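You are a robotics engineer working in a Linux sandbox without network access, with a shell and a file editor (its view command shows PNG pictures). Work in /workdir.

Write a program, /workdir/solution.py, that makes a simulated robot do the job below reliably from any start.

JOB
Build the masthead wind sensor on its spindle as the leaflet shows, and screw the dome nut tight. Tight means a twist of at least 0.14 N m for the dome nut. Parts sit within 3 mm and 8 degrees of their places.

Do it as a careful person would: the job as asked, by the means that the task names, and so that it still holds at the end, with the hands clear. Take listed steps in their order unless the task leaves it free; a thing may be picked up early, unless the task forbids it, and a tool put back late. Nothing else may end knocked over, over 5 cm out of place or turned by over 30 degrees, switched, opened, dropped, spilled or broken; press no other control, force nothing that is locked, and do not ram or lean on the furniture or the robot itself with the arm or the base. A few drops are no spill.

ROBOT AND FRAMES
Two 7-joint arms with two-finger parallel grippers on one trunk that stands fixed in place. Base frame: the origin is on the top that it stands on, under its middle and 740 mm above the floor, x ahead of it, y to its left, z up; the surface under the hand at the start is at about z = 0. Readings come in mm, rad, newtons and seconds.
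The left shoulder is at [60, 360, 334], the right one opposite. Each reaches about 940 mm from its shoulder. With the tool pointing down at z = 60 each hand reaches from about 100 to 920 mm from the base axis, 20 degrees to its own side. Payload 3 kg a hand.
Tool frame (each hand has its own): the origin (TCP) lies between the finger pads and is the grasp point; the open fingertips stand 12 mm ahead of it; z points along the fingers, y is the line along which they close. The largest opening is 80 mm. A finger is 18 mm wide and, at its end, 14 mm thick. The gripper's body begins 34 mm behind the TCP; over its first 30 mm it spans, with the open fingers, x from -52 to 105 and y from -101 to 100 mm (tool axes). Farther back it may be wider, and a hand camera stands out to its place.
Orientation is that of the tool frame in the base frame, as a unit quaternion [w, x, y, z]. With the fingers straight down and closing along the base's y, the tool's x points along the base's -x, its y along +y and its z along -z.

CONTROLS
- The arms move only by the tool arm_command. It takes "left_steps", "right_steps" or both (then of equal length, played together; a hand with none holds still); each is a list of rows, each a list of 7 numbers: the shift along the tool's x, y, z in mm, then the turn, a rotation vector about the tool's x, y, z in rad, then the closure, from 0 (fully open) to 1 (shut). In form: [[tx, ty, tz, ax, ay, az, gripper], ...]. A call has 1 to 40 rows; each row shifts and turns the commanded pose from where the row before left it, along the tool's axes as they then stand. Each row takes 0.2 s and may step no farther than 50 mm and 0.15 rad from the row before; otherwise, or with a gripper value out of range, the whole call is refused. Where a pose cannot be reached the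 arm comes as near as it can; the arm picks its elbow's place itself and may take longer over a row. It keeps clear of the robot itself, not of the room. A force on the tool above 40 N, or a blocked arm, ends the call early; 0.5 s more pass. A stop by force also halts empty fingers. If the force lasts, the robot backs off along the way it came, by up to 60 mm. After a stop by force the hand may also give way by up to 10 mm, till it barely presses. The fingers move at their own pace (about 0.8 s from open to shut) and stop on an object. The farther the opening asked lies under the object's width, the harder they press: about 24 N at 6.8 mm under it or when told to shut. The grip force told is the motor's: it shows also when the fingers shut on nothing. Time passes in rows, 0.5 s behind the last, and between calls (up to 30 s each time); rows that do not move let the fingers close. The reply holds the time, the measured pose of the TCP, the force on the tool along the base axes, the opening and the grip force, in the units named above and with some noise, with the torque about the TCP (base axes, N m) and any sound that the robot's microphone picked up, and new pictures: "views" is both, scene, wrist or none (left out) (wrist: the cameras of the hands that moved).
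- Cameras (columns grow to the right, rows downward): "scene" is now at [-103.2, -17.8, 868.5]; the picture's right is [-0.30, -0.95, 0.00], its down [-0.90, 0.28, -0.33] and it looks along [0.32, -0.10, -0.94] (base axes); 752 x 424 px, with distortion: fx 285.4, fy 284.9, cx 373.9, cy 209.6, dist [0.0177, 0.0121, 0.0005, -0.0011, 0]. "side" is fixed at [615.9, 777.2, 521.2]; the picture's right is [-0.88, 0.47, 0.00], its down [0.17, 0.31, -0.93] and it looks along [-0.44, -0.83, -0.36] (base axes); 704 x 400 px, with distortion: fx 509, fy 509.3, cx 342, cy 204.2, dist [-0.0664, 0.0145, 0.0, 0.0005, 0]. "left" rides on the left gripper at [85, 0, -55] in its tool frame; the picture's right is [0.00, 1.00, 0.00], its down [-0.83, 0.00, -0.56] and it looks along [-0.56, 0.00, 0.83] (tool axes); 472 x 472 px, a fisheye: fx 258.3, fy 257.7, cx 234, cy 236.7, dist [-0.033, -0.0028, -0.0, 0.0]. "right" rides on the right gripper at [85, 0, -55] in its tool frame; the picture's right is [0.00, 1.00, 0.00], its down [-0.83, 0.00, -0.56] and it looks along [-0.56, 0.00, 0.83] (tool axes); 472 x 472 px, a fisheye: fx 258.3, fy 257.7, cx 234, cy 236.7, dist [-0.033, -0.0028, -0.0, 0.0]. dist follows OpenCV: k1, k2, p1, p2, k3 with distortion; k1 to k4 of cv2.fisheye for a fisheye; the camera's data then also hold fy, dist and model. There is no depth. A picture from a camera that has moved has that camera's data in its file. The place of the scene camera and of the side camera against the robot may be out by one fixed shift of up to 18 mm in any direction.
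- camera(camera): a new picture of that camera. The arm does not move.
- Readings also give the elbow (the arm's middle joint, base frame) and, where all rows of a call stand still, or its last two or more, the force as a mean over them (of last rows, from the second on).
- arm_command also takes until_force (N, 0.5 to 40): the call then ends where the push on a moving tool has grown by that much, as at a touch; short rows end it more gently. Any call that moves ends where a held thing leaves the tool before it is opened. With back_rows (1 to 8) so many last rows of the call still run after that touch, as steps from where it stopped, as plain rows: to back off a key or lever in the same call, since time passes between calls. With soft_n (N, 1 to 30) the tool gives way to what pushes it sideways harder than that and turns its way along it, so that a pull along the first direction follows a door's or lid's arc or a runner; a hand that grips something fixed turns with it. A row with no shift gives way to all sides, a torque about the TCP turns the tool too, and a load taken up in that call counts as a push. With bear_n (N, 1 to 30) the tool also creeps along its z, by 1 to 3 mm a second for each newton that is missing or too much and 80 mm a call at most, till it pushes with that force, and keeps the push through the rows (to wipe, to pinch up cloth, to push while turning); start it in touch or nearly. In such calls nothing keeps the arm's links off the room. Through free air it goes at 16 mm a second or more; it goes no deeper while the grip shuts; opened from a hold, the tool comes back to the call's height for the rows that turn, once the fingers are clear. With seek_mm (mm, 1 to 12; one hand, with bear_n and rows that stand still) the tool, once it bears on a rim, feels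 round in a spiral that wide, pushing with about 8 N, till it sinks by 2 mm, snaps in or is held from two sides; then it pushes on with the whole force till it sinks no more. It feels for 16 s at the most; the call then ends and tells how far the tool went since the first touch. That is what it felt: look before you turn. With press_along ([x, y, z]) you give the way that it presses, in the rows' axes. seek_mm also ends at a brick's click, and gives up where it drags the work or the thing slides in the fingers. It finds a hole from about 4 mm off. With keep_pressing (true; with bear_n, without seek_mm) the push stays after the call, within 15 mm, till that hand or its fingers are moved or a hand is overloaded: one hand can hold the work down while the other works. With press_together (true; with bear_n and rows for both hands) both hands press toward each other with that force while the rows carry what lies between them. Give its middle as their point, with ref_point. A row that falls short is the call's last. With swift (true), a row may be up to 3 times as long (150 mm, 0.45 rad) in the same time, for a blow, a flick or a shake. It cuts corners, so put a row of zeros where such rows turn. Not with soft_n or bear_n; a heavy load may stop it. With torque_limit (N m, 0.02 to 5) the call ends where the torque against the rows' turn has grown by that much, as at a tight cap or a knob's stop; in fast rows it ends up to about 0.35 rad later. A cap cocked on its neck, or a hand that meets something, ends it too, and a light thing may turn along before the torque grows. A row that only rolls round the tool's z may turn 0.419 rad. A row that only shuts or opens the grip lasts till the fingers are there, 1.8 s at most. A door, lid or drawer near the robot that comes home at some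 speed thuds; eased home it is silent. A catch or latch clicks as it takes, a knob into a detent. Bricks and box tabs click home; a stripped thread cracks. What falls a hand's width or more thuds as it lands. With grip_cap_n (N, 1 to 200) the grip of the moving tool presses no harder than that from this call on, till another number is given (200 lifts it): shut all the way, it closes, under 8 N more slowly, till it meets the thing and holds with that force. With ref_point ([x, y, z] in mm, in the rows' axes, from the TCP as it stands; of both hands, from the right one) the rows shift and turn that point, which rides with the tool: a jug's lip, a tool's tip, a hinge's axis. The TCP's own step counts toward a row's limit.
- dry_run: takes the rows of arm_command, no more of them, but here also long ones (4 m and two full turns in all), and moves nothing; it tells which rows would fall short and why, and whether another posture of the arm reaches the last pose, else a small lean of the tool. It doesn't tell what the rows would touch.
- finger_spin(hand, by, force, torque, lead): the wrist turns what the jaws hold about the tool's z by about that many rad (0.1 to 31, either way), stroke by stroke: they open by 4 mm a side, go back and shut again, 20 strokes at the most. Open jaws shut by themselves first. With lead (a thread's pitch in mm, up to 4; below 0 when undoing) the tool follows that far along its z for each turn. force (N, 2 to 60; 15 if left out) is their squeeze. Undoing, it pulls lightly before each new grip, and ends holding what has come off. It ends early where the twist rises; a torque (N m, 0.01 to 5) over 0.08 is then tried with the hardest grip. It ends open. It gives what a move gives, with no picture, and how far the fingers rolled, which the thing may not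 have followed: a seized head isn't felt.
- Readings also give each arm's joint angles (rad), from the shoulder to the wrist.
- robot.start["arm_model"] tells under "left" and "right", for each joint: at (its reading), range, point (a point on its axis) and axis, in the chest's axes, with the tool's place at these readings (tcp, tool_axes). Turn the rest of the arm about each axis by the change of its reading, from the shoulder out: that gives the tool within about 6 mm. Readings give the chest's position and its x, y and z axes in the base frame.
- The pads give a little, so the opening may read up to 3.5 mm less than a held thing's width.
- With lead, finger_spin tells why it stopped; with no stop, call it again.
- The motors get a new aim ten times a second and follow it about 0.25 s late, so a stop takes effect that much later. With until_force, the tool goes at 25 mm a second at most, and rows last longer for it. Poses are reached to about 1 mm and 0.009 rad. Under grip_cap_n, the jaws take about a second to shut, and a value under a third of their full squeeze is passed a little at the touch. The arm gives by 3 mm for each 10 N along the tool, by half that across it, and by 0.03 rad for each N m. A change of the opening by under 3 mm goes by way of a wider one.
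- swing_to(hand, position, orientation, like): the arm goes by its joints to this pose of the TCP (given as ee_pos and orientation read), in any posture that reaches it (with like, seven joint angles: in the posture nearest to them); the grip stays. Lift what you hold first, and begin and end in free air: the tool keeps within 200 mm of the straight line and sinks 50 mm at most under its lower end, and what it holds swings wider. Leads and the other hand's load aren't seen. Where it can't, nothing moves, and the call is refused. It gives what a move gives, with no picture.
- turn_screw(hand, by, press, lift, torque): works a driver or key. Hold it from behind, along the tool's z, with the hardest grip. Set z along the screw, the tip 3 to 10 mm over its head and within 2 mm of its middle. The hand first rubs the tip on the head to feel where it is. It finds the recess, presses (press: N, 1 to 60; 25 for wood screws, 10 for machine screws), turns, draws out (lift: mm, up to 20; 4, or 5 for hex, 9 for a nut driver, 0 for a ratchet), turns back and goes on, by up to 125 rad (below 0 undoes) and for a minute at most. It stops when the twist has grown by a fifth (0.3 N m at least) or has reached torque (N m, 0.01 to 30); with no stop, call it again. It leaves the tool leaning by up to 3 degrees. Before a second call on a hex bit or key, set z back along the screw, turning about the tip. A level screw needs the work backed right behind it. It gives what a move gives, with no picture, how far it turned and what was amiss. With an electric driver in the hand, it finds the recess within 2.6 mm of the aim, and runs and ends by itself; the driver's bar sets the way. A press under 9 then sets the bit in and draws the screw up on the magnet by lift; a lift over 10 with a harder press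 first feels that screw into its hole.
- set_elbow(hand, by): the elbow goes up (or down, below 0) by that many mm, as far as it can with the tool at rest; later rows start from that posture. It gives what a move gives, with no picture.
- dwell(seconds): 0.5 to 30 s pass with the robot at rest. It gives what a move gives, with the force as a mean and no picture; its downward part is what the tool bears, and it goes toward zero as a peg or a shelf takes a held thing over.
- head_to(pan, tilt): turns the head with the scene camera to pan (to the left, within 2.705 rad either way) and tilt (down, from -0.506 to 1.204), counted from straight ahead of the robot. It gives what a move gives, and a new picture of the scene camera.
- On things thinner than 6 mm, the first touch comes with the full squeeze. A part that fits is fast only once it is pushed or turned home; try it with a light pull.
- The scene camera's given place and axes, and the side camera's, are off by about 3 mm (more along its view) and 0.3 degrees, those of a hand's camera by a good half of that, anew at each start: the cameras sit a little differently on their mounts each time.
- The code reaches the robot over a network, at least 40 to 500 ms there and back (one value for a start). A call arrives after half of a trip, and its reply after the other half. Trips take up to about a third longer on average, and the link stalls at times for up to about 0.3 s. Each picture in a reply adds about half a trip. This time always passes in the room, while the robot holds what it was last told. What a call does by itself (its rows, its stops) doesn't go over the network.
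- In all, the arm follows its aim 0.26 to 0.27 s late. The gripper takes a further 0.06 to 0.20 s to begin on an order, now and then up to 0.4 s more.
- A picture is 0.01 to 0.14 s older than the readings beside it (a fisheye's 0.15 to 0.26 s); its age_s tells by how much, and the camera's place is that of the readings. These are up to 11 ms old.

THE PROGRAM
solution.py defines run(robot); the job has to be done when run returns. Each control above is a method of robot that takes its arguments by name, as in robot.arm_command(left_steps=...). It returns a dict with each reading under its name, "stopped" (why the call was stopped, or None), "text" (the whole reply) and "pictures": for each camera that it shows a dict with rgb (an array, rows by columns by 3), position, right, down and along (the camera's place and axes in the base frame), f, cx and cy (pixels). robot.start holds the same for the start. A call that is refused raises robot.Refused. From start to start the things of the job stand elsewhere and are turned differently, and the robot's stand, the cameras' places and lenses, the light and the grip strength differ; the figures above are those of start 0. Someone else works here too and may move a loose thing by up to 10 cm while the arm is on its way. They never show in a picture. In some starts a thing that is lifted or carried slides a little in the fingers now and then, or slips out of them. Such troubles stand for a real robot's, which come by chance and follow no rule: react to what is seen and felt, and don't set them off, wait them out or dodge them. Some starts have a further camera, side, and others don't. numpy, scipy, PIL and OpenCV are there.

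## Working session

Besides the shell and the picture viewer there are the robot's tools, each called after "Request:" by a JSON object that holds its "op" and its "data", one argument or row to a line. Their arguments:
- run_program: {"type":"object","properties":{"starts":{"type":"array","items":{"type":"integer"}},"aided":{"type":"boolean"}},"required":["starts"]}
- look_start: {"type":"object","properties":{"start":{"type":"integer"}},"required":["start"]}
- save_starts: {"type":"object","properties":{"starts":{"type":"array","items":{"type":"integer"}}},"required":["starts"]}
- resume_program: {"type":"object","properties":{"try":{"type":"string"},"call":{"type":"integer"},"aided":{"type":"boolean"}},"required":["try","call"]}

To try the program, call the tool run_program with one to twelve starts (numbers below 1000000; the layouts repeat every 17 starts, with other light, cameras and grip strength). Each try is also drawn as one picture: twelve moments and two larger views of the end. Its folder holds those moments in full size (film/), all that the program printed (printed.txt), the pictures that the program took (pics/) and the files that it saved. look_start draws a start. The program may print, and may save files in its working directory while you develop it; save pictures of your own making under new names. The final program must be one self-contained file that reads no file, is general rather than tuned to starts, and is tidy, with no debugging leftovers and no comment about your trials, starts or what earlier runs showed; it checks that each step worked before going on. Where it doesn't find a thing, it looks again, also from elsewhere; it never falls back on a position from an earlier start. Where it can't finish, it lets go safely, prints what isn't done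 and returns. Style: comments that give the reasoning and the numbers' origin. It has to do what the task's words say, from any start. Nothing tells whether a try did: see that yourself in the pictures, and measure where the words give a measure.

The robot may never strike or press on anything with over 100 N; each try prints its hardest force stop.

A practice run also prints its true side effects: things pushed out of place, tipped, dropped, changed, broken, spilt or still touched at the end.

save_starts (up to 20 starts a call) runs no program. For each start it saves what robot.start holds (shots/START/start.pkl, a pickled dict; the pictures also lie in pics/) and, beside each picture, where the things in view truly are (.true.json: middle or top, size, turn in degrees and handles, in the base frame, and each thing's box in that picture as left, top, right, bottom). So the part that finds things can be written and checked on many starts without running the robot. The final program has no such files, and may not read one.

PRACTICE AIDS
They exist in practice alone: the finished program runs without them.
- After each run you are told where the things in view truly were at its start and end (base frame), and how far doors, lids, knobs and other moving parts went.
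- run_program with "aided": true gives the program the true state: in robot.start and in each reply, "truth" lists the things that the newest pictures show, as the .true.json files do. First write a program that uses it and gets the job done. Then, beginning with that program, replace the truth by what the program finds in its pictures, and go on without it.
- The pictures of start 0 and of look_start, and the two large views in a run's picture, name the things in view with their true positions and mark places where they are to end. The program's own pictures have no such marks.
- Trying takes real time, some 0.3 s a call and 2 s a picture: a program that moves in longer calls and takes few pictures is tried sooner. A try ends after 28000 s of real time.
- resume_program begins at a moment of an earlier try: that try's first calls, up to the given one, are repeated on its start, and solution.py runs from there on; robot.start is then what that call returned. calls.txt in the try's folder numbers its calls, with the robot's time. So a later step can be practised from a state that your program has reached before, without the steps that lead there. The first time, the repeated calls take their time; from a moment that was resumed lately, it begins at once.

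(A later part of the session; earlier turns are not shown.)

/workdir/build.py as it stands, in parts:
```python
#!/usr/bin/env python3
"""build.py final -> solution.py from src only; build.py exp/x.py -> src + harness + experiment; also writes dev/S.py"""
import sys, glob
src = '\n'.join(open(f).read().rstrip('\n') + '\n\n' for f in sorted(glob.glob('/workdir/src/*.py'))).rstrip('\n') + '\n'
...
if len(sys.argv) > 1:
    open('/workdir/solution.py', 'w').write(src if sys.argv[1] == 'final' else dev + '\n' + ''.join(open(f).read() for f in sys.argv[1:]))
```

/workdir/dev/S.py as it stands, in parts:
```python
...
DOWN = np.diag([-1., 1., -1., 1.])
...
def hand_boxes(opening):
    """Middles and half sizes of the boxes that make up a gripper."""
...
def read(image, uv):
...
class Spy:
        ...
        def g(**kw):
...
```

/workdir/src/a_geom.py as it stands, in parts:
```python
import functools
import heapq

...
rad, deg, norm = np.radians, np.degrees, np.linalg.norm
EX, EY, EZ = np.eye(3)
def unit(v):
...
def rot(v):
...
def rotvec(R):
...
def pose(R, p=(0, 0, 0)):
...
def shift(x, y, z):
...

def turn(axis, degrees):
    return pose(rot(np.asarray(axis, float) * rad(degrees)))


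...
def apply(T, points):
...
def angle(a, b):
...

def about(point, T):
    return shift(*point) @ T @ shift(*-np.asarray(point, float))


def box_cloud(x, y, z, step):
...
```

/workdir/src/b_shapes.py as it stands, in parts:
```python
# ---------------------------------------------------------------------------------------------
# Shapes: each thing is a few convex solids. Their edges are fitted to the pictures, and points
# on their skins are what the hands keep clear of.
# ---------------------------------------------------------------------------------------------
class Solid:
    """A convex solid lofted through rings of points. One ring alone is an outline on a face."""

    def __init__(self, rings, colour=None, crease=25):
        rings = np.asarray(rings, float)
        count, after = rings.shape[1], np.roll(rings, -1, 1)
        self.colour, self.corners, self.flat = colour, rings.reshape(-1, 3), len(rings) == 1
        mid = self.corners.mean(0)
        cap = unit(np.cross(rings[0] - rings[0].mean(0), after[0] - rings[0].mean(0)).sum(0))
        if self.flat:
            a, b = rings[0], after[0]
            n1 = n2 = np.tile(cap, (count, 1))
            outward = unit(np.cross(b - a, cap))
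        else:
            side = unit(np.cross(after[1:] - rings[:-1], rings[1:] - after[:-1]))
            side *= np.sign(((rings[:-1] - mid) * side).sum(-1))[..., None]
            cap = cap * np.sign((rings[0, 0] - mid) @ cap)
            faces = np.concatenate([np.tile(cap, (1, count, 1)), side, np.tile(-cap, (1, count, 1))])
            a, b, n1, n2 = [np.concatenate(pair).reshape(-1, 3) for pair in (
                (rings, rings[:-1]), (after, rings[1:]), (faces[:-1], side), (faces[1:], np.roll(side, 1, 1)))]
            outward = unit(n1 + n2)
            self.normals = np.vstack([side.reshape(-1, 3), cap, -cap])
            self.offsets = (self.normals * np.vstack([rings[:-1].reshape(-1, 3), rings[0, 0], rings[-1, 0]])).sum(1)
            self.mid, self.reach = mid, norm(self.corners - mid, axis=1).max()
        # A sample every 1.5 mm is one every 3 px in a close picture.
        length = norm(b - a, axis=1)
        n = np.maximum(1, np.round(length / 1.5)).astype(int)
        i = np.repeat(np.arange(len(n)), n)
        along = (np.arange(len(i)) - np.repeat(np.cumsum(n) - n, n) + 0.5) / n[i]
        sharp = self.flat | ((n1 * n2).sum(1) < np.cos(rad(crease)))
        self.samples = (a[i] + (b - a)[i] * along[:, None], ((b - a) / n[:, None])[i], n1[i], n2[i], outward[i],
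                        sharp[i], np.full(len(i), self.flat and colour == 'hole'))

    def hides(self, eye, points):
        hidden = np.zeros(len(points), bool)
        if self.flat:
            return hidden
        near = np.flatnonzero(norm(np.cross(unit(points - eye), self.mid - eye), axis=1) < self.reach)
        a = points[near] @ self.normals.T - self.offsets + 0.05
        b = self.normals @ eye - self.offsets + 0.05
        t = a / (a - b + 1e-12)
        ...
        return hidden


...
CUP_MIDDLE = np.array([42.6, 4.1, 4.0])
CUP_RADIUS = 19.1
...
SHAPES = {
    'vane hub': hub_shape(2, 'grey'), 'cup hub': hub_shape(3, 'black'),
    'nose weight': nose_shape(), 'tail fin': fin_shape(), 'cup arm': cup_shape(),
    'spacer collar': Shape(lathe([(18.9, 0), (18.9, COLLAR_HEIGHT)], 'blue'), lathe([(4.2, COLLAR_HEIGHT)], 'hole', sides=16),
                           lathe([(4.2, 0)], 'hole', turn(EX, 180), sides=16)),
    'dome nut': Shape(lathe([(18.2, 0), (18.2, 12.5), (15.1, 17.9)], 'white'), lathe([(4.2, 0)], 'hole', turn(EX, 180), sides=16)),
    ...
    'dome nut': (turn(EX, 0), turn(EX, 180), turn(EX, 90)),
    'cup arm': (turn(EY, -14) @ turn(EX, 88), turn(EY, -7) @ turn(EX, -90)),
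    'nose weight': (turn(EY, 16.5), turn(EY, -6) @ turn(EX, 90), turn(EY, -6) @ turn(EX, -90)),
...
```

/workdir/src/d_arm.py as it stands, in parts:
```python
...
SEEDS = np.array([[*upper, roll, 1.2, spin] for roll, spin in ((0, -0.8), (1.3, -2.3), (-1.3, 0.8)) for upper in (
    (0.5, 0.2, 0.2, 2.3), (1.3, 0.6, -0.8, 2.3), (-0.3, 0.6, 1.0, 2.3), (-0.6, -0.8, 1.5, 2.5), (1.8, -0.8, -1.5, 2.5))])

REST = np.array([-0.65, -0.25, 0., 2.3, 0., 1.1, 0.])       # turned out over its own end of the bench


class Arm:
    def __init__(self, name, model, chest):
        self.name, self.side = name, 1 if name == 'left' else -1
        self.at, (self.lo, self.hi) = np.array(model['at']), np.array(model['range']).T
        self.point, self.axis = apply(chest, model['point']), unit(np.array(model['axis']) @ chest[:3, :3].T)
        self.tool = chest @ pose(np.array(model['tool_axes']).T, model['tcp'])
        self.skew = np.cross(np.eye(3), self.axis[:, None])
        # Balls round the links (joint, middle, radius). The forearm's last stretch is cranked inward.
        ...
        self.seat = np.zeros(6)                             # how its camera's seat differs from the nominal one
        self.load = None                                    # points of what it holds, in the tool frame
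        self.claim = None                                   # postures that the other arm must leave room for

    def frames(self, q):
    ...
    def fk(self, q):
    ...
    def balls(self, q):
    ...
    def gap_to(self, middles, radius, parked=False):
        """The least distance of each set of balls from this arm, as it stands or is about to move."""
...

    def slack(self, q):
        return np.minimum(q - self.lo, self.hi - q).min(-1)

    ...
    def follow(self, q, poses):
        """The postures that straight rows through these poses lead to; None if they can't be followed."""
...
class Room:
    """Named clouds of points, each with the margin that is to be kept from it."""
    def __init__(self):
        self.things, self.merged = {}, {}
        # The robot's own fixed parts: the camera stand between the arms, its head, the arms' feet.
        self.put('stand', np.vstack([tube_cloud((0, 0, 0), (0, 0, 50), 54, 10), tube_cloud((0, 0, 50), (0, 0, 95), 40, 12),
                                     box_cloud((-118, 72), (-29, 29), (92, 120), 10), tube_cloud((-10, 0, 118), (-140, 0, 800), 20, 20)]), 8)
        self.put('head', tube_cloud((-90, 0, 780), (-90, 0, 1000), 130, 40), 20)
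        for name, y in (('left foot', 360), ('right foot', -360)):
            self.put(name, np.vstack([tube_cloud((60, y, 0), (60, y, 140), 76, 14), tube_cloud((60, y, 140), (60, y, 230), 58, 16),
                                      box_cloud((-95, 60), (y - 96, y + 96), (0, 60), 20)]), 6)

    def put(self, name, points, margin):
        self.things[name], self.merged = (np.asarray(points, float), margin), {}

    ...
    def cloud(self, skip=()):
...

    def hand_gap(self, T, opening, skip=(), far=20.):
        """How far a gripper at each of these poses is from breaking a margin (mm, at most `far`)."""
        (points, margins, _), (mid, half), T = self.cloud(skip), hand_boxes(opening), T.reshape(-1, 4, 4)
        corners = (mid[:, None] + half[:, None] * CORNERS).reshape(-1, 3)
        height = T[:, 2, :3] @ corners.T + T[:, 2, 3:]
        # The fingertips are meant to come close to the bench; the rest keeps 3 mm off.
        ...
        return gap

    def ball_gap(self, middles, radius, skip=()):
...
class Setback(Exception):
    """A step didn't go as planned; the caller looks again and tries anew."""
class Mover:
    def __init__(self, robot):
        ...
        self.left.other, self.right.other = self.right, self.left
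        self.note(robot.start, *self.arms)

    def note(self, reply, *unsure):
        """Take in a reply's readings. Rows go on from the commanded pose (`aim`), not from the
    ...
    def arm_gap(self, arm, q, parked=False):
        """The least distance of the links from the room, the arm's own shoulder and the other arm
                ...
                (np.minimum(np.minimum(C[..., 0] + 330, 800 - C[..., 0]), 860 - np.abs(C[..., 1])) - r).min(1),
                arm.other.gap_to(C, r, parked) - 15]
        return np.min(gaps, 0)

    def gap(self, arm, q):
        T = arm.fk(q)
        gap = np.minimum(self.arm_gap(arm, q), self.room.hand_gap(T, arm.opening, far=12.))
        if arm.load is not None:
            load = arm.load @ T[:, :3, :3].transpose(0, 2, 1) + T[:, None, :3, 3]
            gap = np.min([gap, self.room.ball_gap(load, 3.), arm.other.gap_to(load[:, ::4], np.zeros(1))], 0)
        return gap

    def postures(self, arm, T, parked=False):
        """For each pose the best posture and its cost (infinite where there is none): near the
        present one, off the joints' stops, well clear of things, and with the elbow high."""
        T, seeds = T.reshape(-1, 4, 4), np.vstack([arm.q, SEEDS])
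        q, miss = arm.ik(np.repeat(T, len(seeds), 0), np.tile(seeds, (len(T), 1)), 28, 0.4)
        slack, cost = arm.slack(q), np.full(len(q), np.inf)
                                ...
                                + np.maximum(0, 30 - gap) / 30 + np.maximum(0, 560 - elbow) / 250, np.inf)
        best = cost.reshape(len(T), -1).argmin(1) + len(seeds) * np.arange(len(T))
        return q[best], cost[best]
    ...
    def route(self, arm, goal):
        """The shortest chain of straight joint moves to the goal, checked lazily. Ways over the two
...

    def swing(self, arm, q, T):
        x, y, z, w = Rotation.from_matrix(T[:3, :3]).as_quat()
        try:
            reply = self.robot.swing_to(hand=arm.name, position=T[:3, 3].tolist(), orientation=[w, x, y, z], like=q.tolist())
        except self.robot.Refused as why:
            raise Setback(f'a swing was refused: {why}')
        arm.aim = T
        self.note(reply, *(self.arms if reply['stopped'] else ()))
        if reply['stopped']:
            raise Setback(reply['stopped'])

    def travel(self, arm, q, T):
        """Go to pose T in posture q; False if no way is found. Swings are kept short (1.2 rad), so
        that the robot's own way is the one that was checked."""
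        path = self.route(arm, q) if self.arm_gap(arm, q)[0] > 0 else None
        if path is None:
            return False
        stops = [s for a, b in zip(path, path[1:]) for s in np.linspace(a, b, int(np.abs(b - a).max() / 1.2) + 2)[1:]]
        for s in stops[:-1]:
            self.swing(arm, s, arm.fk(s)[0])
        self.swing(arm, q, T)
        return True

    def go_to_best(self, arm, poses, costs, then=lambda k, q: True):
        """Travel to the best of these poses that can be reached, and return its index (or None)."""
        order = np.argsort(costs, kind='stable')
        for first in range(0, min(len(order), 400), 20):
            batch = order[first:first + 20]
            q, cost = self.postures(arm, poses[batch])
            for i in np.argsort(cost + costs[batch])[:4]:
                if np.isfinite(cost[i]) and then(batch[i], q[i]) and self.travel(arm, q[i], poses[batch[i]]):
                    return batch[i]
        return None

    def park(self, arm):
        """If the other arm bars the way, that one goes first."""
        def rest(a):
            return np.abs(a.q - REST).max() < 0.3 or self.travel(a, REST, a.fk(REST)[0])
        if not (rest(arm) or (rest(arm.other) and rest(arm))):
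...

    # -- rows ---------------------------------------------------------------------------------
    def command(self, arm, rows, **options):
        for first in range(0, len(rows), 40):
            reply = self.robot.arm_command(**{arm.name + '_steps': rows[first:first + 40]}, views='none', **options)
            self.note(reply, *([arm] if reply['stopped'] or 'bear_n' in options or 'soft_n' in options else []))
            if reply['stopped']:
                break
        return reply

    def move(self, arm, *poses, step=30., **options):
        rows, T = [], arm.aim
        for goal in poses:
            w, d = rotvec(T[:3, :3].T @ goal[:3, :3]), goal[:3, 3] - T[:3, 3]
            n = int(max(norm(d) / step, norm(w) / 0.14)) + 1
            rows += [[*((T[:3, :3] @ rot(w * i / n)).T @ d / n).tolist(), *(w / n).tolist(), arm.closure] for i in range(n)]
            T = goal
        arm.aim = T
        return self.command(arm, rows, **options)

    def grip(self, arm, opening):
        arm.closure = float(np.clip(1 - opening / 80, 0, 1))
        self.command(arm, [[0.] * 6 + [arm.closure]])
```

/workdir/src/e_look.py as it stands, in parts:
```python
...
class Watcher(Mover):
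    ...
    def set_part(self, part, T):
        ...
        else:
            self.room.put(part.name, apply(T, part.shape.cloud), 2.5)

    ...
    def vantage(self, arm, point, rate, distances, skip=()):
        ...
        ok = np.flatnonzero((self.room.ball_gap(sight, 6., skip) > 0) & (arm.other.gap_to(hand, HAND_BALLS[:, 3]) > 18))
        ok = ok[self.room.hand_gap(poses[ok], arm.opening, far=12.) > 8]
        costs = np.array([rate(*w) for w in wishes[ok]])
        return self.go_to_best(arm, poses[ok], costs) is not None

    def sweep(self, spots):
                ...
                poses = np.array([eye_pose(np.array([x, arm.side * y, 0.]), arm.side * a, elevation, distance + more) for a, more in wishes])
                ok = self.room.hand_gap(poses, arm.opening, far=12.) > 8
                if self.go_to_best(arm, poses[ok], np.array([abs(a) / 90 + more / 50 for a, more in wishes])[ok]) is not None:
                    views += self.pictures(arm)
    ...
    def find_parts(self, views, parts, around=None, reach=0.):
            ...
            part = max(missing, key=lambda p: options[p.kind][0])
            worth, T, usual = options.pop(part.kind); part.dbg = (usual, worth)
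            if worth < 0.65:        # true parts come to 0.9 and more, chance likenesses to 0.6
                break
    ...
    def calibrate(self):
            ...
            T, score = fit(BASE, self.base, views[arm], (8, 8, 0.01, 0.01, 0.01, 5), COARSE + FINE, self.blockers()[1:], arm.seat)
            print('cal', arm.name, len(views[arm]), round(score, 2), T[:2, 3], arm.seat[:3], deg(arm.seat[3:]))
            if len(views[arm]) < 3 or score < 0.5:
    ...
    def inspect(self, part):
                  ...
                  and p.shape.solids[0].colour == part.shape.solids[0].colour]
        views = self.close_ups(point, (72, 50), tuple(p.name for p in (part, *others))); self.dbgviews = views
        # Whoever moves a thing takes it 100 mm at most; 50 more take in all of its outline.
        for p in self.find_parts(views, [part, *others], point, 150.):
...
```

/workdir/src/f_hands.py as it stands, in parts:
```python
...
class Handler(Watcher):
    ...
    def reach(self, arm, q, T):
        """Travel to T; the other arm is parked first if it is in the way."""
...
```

```bash
cd /workdir && python3 - <<'EOF'
s=open('src/a_geom.py').read()
s=s.replace("import functools\n","import collections\nimport functools\n")
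s=s.replace('''def turn(axis, degrees):''','''def up(height):
    return shift(0, 0, height)


def turn(axis, degrees):''')
s=s.replace('''def about(point, T):''','''def apart(A, B, point=(0, 0, 0)):
    """How far a point of a thing lies apart in two poses (mm), and the angle between them (degrees)."""
    return norm(apply(A, point) - apply(B, point)), deg(norm(rotvec(A[:3, :3].T @ B[:3, :3])))


def about(point, T):''')
s=s.replace("self.colour, self.corners, self.flat = colour, rings.reshape(-1, 3), len(rings) == 1","self.colour, self.rings, self.corners, self.flat = colour, rings, rings.reshape(-1, 3), len(rings) == 1\n        self.crease = crease")
open('src/a_geom.py','w').write(s)
s=open('src/b_shapes.py').read()
s=s.replace("self.colour, self.corners, self.flat = colour, rings.reshape(-1, 3), len(rings) == 1","self.rings, self.colour, self.crease = rings, colour, crease\n        self.corners, self.flat = rings.reshape(-1, 3), len(rings) == 1")
s=s.replace('''    def hides(self, eye, points):''','''    def moved(self, T):
        return Solid(apply(T, self.rings), self.colour, self.crease)

    def hides(self, eye, points):''')
s=s.replace("turn(EY, -7) @ turn(EX, -90))","turn(EX, -90))")
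open('src/b_shapes.py','w').write(s)

s=open('src/d_arm.py').read()
s=s.replace('''        self.at, (self.lo, self.hi) = np.array(model['at']), np.array(model['range']).T
''','''        self.at, (self.lo, self.hi) = np.array(model['at']), np.array(model['range']).T
        self.hi[3] -= 0.1                                   # elbow and wrist aren't folded all the way:
        self.lo[5] += 0.2                                   # the arm would come too near itself
''')
s=s.replace('''        self.load = None                                    # points of what it holds, in the tool frame
        self.claim = None                                   # postures that the other arm must leave room for
''','''        self.part, self.held, self.width = None, None, 0.   # what it holds, that thing's pose in the tool, its width
        self.exit = None                                    # the pose to back out to from a tight place
        self.claim = None                                   # postures that the other arm must leave room for
        self.shunned = []                                   # postures that the robot refused to swing to
''')
a=s.index("        # The robot's own fixed parts"); b=s.index("    def put(self")
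fixed=s[a:b]; s=s[:a].rstrip('\n')+'\n\n'+s[b:]
fixed=fixed.replace("self.put(","self.room.put(").replace("\n                                     box_cloud((-118","\n                                          box_cloud((-118").replace("\n                                      box_cloud((-95","\n                                           box_cloud((-95").rstrip('\n')+'\n'
s=s.replace("        self.note(robot.start, *self.arms)\n","        self.note(robot.start, *self.arms)\n"+fixed)
s=s.replace('''    def hand_gap(self, T, opening, skip=(), far=20.):
        """How far a gripper at each of these poses is from breaking a margin (mm, at most `far`)."""''','''    def hand_gap(self, T, opening, skip=(), far=12., floor=0.):
        """How far a gripper at each of these poses is from breaking a margin (mm, at most `far`)."""''')
s=s.replace("height = T[:, 2, :3] @ corners.T + T[:, 2, 3:]","height = T[:, 2, :3] @ corners.T + T[:, 2, 3:] - floor")
s=s.replace('''REST = np.array([-0.65, -0.25, 0., 2.3, 0., 1.1, 0.])       # turned out over its own end of the bench
''','''REST = np.array([-0.65, -0.25, 0., 2.3, 0., 1.1, 0.])       # turned out over its own end of the bench
CRUISE = 32.        # mm: in free air a hand stays over the tallest part, wherever that may have been moved to
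''')
s=s.replace('''                arm.other.gap_to(C, r, parked) - 15]
        return np.min(gaps, 0)
''','''                arm.other.gap_to(C, r, parked) - 15]
        return np.min(gaps + [100 * norm(np.atleast_2d(q) - bad, axis=1) - 25 for bad in arm.shunned], 0)
''')
s=s.replace('''        gap = np.minimum(self.arm_gap(arm, q), self.room.hand_gap(T, arm.opening, far=12.))
        if arm.load is not None:
            load = arm.load @ T''','''        gap = np.minimum(self.arm_gap(arm, q), self.room.hand_gap(T, arm.opening, floor=CRUISE))
        if arm.part:
            load = apply(arm.held, arm.part.shape.cloud[::2]) @ T''')
s=s.replace("gap = np.min([gap, self.room.ball_gap(load, 3.), arm.other","gap = np.min([gap, self.room.ball_gap(load, 3.), load[..., 2].min(1) - CRUISE, arm.other")
s=s.replace('''        T, seeds = T.reshape(-1, 4, 4), np.vstack([arm.q, SEEDS])
''','''        _, first, again = np.unique(np.round(T.reshape(-1, 16), 2) + 0., axis=0, return_index=True, return_inverse=True)
        T, seeds = T.reshape(-1, 4, 4)[first], np.vstack([arm.q, SEEDS])
''')
s=s.replace("best = cost.reshape(len(T), -1).argmin(1) + len(seeds) * np.arange(len(T))","best = (cost.reshape(len(T), -1).argmin(1) + len(seeds) * np.arange(len(T)))[again.ravel()]")
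a=s.index("    def swing(self"); b=s.index("    def park(self")
s=s[:a]+'''    def swing(self, arm, q, T):
        x, y, z, w = Rotation.from_matrix(T[:3, :3]).as_quat()
        try:
            reply = self.robot.swing_to(hand=arm.name, position=T[:3, 3].tolist(), orientation=[w, x, y, z], like=q.tolist())
        except self.robot.Refused as why:
            print('REFUSED', arm.name, why, arm.q, q, arm.other.q)  #D
            arm.shunned.append(q)
            return False
        arm.aim = T
        self.note(reply, *(self.arms if reply['stopped'] else ()))
        self.feel(arm)
        if reply['stopped']:
            raise Setback(reply['stopped'])
        return True

    def travel(self, arm, q, T):
        """Go to pose T in posture q; False if no way is found. Swings are kept short (1.2 rad), so
        that the robot's own way is the one that was checked."""
        for _ in range(3):
            path = self.route(arm, q) if self.arm_gap(arm, q)[0] > 0 else None
            if path is None:
                break
            stops = [s for a, b in zip(path, path[1:]) for s in np.linspace(a, b, int(np.abs(b - a).max() / 1.2) + 2)[1:]]
            if all(self.swing(arm, s, arm.fk(s)[0]) for s in stops[:-1]) and self.swing(arm, q, T):
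                return True
        return False

    def go_to_best(self, arm, poses, costs):
        """Travel to the best of these poses that can be reached; False if there is none."""
        order = np.argsort(costs, kind='stable')
        for first in range(0, min(len(order), 400), 20):
            batch = order[first:first + 20]
            q, cost = self.postures(arm, poses[batch])
            if any(np.isfinite(cost[i]) and self.travel(arm, q[i], poses[batch[i]]) for i in np.argsort(cost + costs[batch])[:4]):
                return True
        return False

'''+s[b:]
a=s.index("    # -- rows ---")
s=s[:a]+'''    # -- rows ---------------------------------------------------------------------------------
    def feel(self, arm):
        """The pads give by up to 3.5 mm; jaws that have closed farther have lost what they held."""
        if arm.part and arm.opening < arm.width - 4.5:
            raise Setback(f'the {arm.part.name} slipped out of the fingers')

    def command(self, arm, rows, **options):
        """True if the rows ran to their end."""
        for first in range(0, len(rows), 40):
            reply = self.robot.arm_command(**{arm.name + '_steps': rows[first:first + 40]}, views='none', **options)
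            self.note(reply, *([arm] if reply['stopped'] else []))
            self.feel(arm)
            if reply['stopped']:
                return False
        return True

    def move(self, arm, goal, step=20., spin=0.14, **options):
        w, d = rotvec(arm.aim[:3, :3].T @ goal[:3, :3]), goal[:3, 3] - arm.aim[:3, 3]
        n = int(max(norm(d) / step, norm(w) / spin)) + 1
        rows = [[*((arm.aim[:3, :3] @ rot(w * i / n)).T @ d / n).tolist(), *(w / n).tolist(), arm.closure] for i in range(n)]
        arm.aim = goal
        return self.command(arm, rows, **options)

    def glide(self, arm, goal, **options):
        """A straight move that is to meet nothing."""
        if not self.move(arm, goal, **options) or apart(arm.T, goal)[0] > 4:
            arm.aim = arm.T
            raise Setback(f'the {arm.name} hand was held up on its way')

    def grip(self, arm, opening):
        closure = float(np.clip(1 - opening / 80, 0, 1))
        if closure != arm.closure:
            arm.closure = closure
            self.command(arm, [[0.] * 6 + [closure]])
'''
open('src/d_arm.py','w').write(s)

s=open('src/e_look.py').read()
s=s.replace("self.room.hand_gap(poses[ok], arm.opening, far=12.) > 8","self.room.hand_gap(poses[ok], arm.opening, floor=CRUISE) > 8").replace("self.room.hand_gap(poses, arm.opening, far=12.) > 8","self.room.hand_gap(poses, arm.opening) > 8")
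s=s.replace("return self.go_to_best(arm, poses[ok], costs) is not None","return self.go_to_best(arm, poses[ok], costs)").replace("for a, more in wishes])[ok]) is not None:","for a, more in wishes])[ok]):")
s=s.replace("options.pop(part.kind); part.dbg = (usual, worth)","options.pop(part.kind)\n            part.dbg = (usual, worth)  #D")
s=s.replace("for p in (part, *others))); self.dbgviews = views","for p in (part, *others)))\n        self.dbgviews = views  #D")
s=s.replace("arm.seat[:3], deg(arm.seat[3:]))","arm.seat[:3], deg(arm.seat[3:]))  #D")
open('src/e_look.py','w').write(s)

open('src/f_hands.py','w').write('''# ---------------------------------------------------------------------------------------------
# Grasps, and plans for taking a part up and bringing it somewhere
# ---------------------------------------------------------------------------------------------
HOVER = 45.          # mm over a grasp: the part is then in the middle of the hand's picture
PLAY = 5.            # mm between each open finger and the part; a part's place is known to about 1 mm
STANDOFF = 170.      # mm that a hand backs away from a hand-over before it may swing freely

# T is the tool's pose in the part's frame; a part can be mounted only from a `final` grasp.
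Grasp = collections.namedtuple('Grasp', 'T width cost final')
# One end of a carry: the arm holds the part, which is at pose T, and has posture q in the air over it.
Station = collections.namedtuple('Station', 'cost arm grasp T q')


def fingertip_depth(lean):
    """The fingers end 12 mm ahead of the TCP and are 18 mm wide."""
    return 12 * abs(np.cos(rad(lean))) + 9 * abs(np.sin(rad(lean)))


def astride(x, tips, lean, flip, roll=0):
    """The fingers on both sides of a part's bar at x, down to the height `tips`."""
    height = tips + fingertip_depth(lean)
    return about((0, 0, 3.6), turn(EX, roll)) @ shift(x + (height - 3.6) * np.tan(rad(lean)), 0, height) @ turn(EY, lean) @ turn(EZ, flip) @ DOWN


@functools.cache
def grasps_of(kind):
    flips = (0, 180)
    if kind == 'cup arm':
        # It is mounted from above by its bar. It lies with that side sideways, so one hand takes it
        # across the cup's rim and passes it to the other.
        def rim(side, height, roll, lean, flip):
            return shift(*CUP_MIDDLE) @ turn(EX, -90 * side) @ turn(EZ, roll) @ up(height) @ turn(EY, lean) @ turn(EZ, flip) @ DOWN
        return ([Grasp(astride(10, 1, lean, flip), 7.4, abs(lean) / 30, True) for lean in (0, -10, -20) for flip in flips]
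                + [Grasp(rim(side, 2.5 if side > 0 else 1 + fingertip_depth(lean), roll, lean, flip), 2 * CUP_RADIUS, abs(roll) / 40 + abs(lean - 14) / 60, False)
                   for side in (1, -1) for roll in (0, 15, -15, 30, -30, 45, -45) for lean in (0, 14, 28) for flip in flips])
    if kind == 'nose weight':
        # By the bar close to the peg, the fingertips just over the hub's deck; else by the round weight.
        return ([Grasp(astride(x, 1, lean, flip), 8., abs(lean) / 30 + flip / 400 + (14 - x) / 8, True)
                 for x in (14, 10) for lean in (0, 12, -10, -20) for flip in flips]
                + [Grasp(astride(37, -2, lean, flip, roll), 14.5, abs(lean) / 40, False) for roll in range(0, 360, 30) for lean in (0, 15, 30) for flip in flips])
    if kind == 'tail fin':
        return ([Grasp(astride(25, -5, lean, flip), 8., abs(lean) / 30 + flip / 400, True) for lean in (0, 15, -10) for flip in flips]
                + [Grasp(astride(58, 0.6, lean, flip, roll), 7., abs(lean) / 40, False) for roll in (90, -90) for lean in (0, 15) for flip in flips])
    # Round parts are held across their drum. The two lowest sit so far down the spindle that it
    # would meet the palm; leaning by 42 degrees lets it pass between the palm and the camera. The
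    # nut is held high, so that the fingers stay over the cups while they turn it.
    drum = SHAPES[kind].solids[0].corners
    final = {'cup hub': {0: 0, 42: 0.5, 58: 1}, 'dome nut': {0: 0}}.get(kind, {42: 0, 58: 1})
    grasps = []
    for lean in (0, 20, -25, 42, -42, 58, -58, 90, -90, 122, -122, 138, -138, 180):
        depth = (6.5 if kind == 'dome nut' and lean == 0 else 1.8) + fingertip_depth(lean)
        height = depth if abs(lean) <= 90 else drum[:, 2].max() - depth
        grasps += [Grasp(turn(EZ, a) @ up(height) @ DOWN @ turn(EY, lean), 2 * drum[:, 0].max(), final.get(lean, 0.3), lean in final) for a in range(0, 360, 10)]
    return grasps


def hands_fit(giver, takers):
    """Which of the takers' grasps stay 4 mm clear of the giver's hand, open or shut, as the taker
    comes in along its fingers and the giver then leaves along its own."""
    room, high = Room(), up(1000)
    room.put('hand', apply(high @ giver.T, np.vstack([box_cloud(*np.c_[m - h, m + h], 5) for opening in (giver.width, giver.width + 2 * PLAY)
                                                      for m, h in zip(*hand_boxes(opening))])), 4)
    ok = []
    for taker in takers:
        ways = [taker.T @ up(-d) for d in (0, 12, 25, 50)] + [shift(*giver.T[:3, 2] * d) @ taker.T for d in (12, 25, 50)]
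        ok.append(all(room.hand_gap(high @ np.array(T), opening, far=1.).min() > 0
                      for T, opening in ((ways[:1], taker.width), (ways[:4], taker.width + 2 * PLAY), (ways[4:], taker.width))))
    return ok


class Planner(Watcher):
    def stroke(self, arm, q, *poses):
        """The postures along straight rows from posture q through the poses, if they are clear."""
        path = arm.follow(q, poses)
        return path if path is not None and self.arm_gap(arm, path, True).min() > 0 else None

    def stations(self, part, grasps, places, rise, touched=(), arms=None):
        """The ways to hold the part at these places, which are (pose, cost), coming straight down by
        `rise` mm; the cheapest first. `touched` names the things that the fingers come close to."""
        ways = [(g, T, cost) for g in grasps for T, cost in places if (T @ g.T)[2, 2] < -0.5]
        tools, gap = np.array([T @ g.T for g, T, _ in ways]).reshape(-1, 4, 4), np.zeros(len(ways))
        for width in {g.width for g in grasps}:
            i = [k for k, way in enumerate(ways) if way[0].width == width]
            for h in np.arange(0, rise + 1, rise / 3):
                here = self.room.hand_gap(up(h) @ tools[i], width + 2 * PLAY, (part.name, *touched), 8.)
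                gap[i] = np.minimum(gap[i], here) if h else here
                i = [k for k in i if gap[k] > 0]
        free, found = np.flatnonzero(gap > 0), []
        for arm in (arms or self.arms) if len(free) else ():
            for k, q, cost in zip(free, *self.postures(arm, up(rise) @ tools[free], True)):
                grasp, T, extra = ways[k]
                across = max(0, -arm.side * T[1, 3]) / 300
                found.append(Station(cost + extra + grasp.cost + (8 - gap[k]) / 8 + across, arm, grasp, T, q))
        return sorted((s for s in found if np.isfinite(s.cost)), key=lambda s: s.cost)

    def works(self, station):
        return self.stroke(station.arm, station.q, station.T @ station.grasp.T) is not None

    def carry(self, picks, settings):
        """The best pick and setting that one hand can do in one grasp."""
        pairs = [(p, s) for p in picks for s in settings if p.arm is s.arm and p.grasp is s.grasp]
        pairs.sort(key=lambda pair: pair[0].cost + pair[1].cost + 0.15 * np.abs(pair[0].q - pair[1].q).max())
        return next((pair for pair in pairs[:40] if self.works(pair[0]) and self.works(pair[1])), None)

    def meeting(self, giver, given, taker, taken):
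        """Where in the air the part can change hands: the giver's station, and the taker's posture
        at its standoff. The hands come from their own sides and, as far as they can, from above."""
        left, right = [g.T[:3, 2] for g in ((given, taken) if giver is self.left else (taken, given))]
        y = unit(right - left)
        z = unit(-left - right) if angle(left, right) < 170 else unit(np.cross(y, given.T[:3, 1]))
        upright = pose([np.cross(y, z), y, z]) @ shift(*-given.T[:3, 3])
        wishes = self.random.uniform((200, -200, 150, -35, -80, -50), (480, 200, 300, 35, 30, 50), (400, 6))
        poses = np.array([shift(*w[:3]) @ turn(EZ, w[5]) @ turn(EX, w[3]) @ turn(EY, w[4]) @ upright for w in wishes])
        for grasp in (given, taken):
            for back in (0, STANDOFF / 2, STANDOFF):
                poses = poses[self.room.hand_gap(poses @ grasp.T @ up(-back), 60, far=21., floor=CRUISE) > 20]
        for batch in np.array_split(poses, len(poses) // 40 + 1)[:4] if len(poses) else ():
            (q1, cost1), (q2, cost2) = self.postures(giver, batch @ given.T, True), self.postures(taker, batch @ taken.T, True)
            cost = cost1 + cost2 + batch[:, 2, 3] / 150     # low, in case it should fall
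            for k in [k for k in np.argsort(cost)[:8] if np.isfinite(cost[k])]:
                out = self.stroke(giver, q1[k], batch[k] @ given.T @ up(-STANDOFF))
                back = self.stroke(taker, q2[k], batch[k] @ taken.T @ up(-STANDOFF))
                if out is not None and back is not None and min(giver.gap_beside(out, q2[k]), taker.gap_beside(back, q1[k])) > 0:
                    return Station(cost[k], giver, given, batch[k], q1[k]), back[-1]
        return None

    def relay(self, picks, settings):
        """The best pick and setting by different hands, and their meeting."""
        pairs, fits, failed = [(p, s) for p in picks[:60] for s in settings[:60] if p.arm is not s.arm], {}, 0
        for pick, setting in sorted(pairs, key=lambda pair: pair[0].cost + pair[1].cost):
            key = id(pick.grasp), id(setting.grasp)
            if key not in fits:
                fits[key] = hands_fit(pick.grasp, [setting.grasp])[0]
            if fits[key] and failed < 6 and self.works(pick) and self.works(setting):
                meeting = self.meeting(pick.arm, pick.grasp, setting.arm, setting.grasp)
                if meeting:
                    return pick, setting, meeting
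                failed += 1
        return None

    def spare_places(self, part, rests):
        """(pose, cost) for laying the part down out of the way: on open bench that both hands reach."""
        spots = np.array([(x, y, 10.) for x in range(200, 561, 30) for y in range(-420, 421, 30)])
        room = np.minimum(self.room.cloud((part.name,))[2].query(spots)[0], norm(spots - self.base[:3, 3], axis=1) - 90)
        cost = (np.maximum(0, 130 - room) / 30 + norm(spots - (360, 0, 10), axis=1) / 300)[room > 55]
        spots, places = spots[room > 55], []
        for _ in range(min(4, len(spots))):
            k = cost.argmin()
            places += [(shift(*spots[k, :2], 0) @ turn(EZ, a) @ rest, cost[k] + extra) for rest, extra in rests for a in range(0, 360, 60)]
            cost = cost + 5 * (norm(spots - spots[k], axis=1) < 100)
        return places
''')
s=open('src/d_arm.py').read()
s=s.replace('''    def slack(self, q):''','''    def gap_beside(self, path, other_q):
        """Like gap_to along a path, for hands that are meant to meet: they count only at its end."""
        gaps = norm(self.balls(path)[:, :, None] - self.other.balls(other_q), axis=-1) - self.radius[:, None] - self.other.radius
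        gaps[:-1, self.link_balls - 1:, self.link_balls - 1:] = np.inf
        return min(gaps.min() - 5, gaps[-1].min() - 20)

    def slack(self, q):''')
open('src/d_arm.py','w').write(s)
s=open('build.py').read()
s=s.replace("src if sys.argv[1] == 'final'","''.join(l for l in src.splitlines(True) if not l.rstrip().endswith('#D')) if sys.argv[1] == 'final'")
open('build.py','w').write(s)
EOF
git init -q . 2>/dev/null; printf 'runs\nshots\nv\nstart0\npics\n__pycache__\n' > .gitignore; git add -A >/dev/null 2>&1; git commit -qm wip 2>&1 | tail -1; python3 build.py && cd dev && python3 - <<'EOF'
from fake import *
for kind in ('cup arm','nose weight','tail fin'):
    G=grasps_of(kind); F=[g for g in G if g.final]; t=time.time()
    M=np.array([hands_fit(g,F) for g in G if not g.final]); print(kind,M.shape,time.time()-t)
    if kind=='cup arm':
        lab=[(s,r,l,f) for s in (1,-1) for r in (0,15,-15,30,-30,45,-45) for l in (0,14,28) for f in (0,180)]
        print(' | '.join(f"{l} {''.join('X' if x else '.' for x in m)}" for l,m in zip(lab,M) if m.any()))
    else: print(' '.join(''.join('X' if x else '.' for x in m) for m in M[18:24] )) if kind[0]=='n' else print(M*1)
EOF
```

```text
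bash: line 408: git: command not found
cup arm (84, 6) 4.254505157470703
(1, 0, 14, 0) ..XXXX | (1, 0, 14, 180) ..XXXX | (1, 0, 28, 0) ..XXXX | (1, 0, 28, 180) ..XXXX | (1, 15, 14, 0) XXXXXX | (1, 15, 14, 180) XXXXXX | (1, 15, 28, 0) XXXXXX | (1, 15, 28, 180) XXXXXX | (1, -15, 14, 0) ....XX | (1, -15, 14, 180) ....XX | (1, -15, 28, 0) ....XX | (1, -15, 28, 180) ....XX | (1, 30, 0, 180) ....XX | (1, 30, 14, 180) XXXXXX | (1, 30, 28, 180) XXXXXX | (1, 45, 0, 180) ....XX | (1, 45, 14, 180) ..XXXX | (1, 45, 28, 180) ..XXXX | (-1, 0, 14, 0) ..XXXX | (-1, 0, 14, 180) ..XXXX | (-1, 0, 28, 0) ..XXXX | (-1, 0, 28, 180) ..XXXX | (-1, 15, 14, 0) ....XX | (-1, 15, 14, 180) ....XX | (-1, 15, 28, 0) ....XX | (-1, 15, 28, 180) ....XX | (-1, -15, 14, 0) XXXXXX | (-1, -15, 14, 180) XXXXXX | (-1, -15, 28, 0) XXXXXX | (-1, -15, 28, 180) XXXXXX | (-1, -30, 0, 180) ....XX | (-1, -30, 14, 180) XXXXXX | (-1, -30, 28, 180) XXXXXX | (-1, -45, 0, 180) ....XX | (-1, -45, 14, 180) ..XXXX | (-1, -45, 28, 180) ..XXXX
nose weight (72, 16) 8.419485330581665
................ ................ ....XXXX....XXXX ....XXXX....XXXX ....XXXX....XXXX ....XXXX....XXXX
tail fin (8, 6) 0.37610650062561035
[[0 0 0 0 0 0]
 [0 0 0 0 0 0]
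 [0 0 0 0 1 1]
 [0 0 0 0 1 1]
 [0 0 0 0 0 0]
 [0 0 0 0 0 0]
 [0 0 0 0 1 1]
 [0 0 0 0 1 1]]
```

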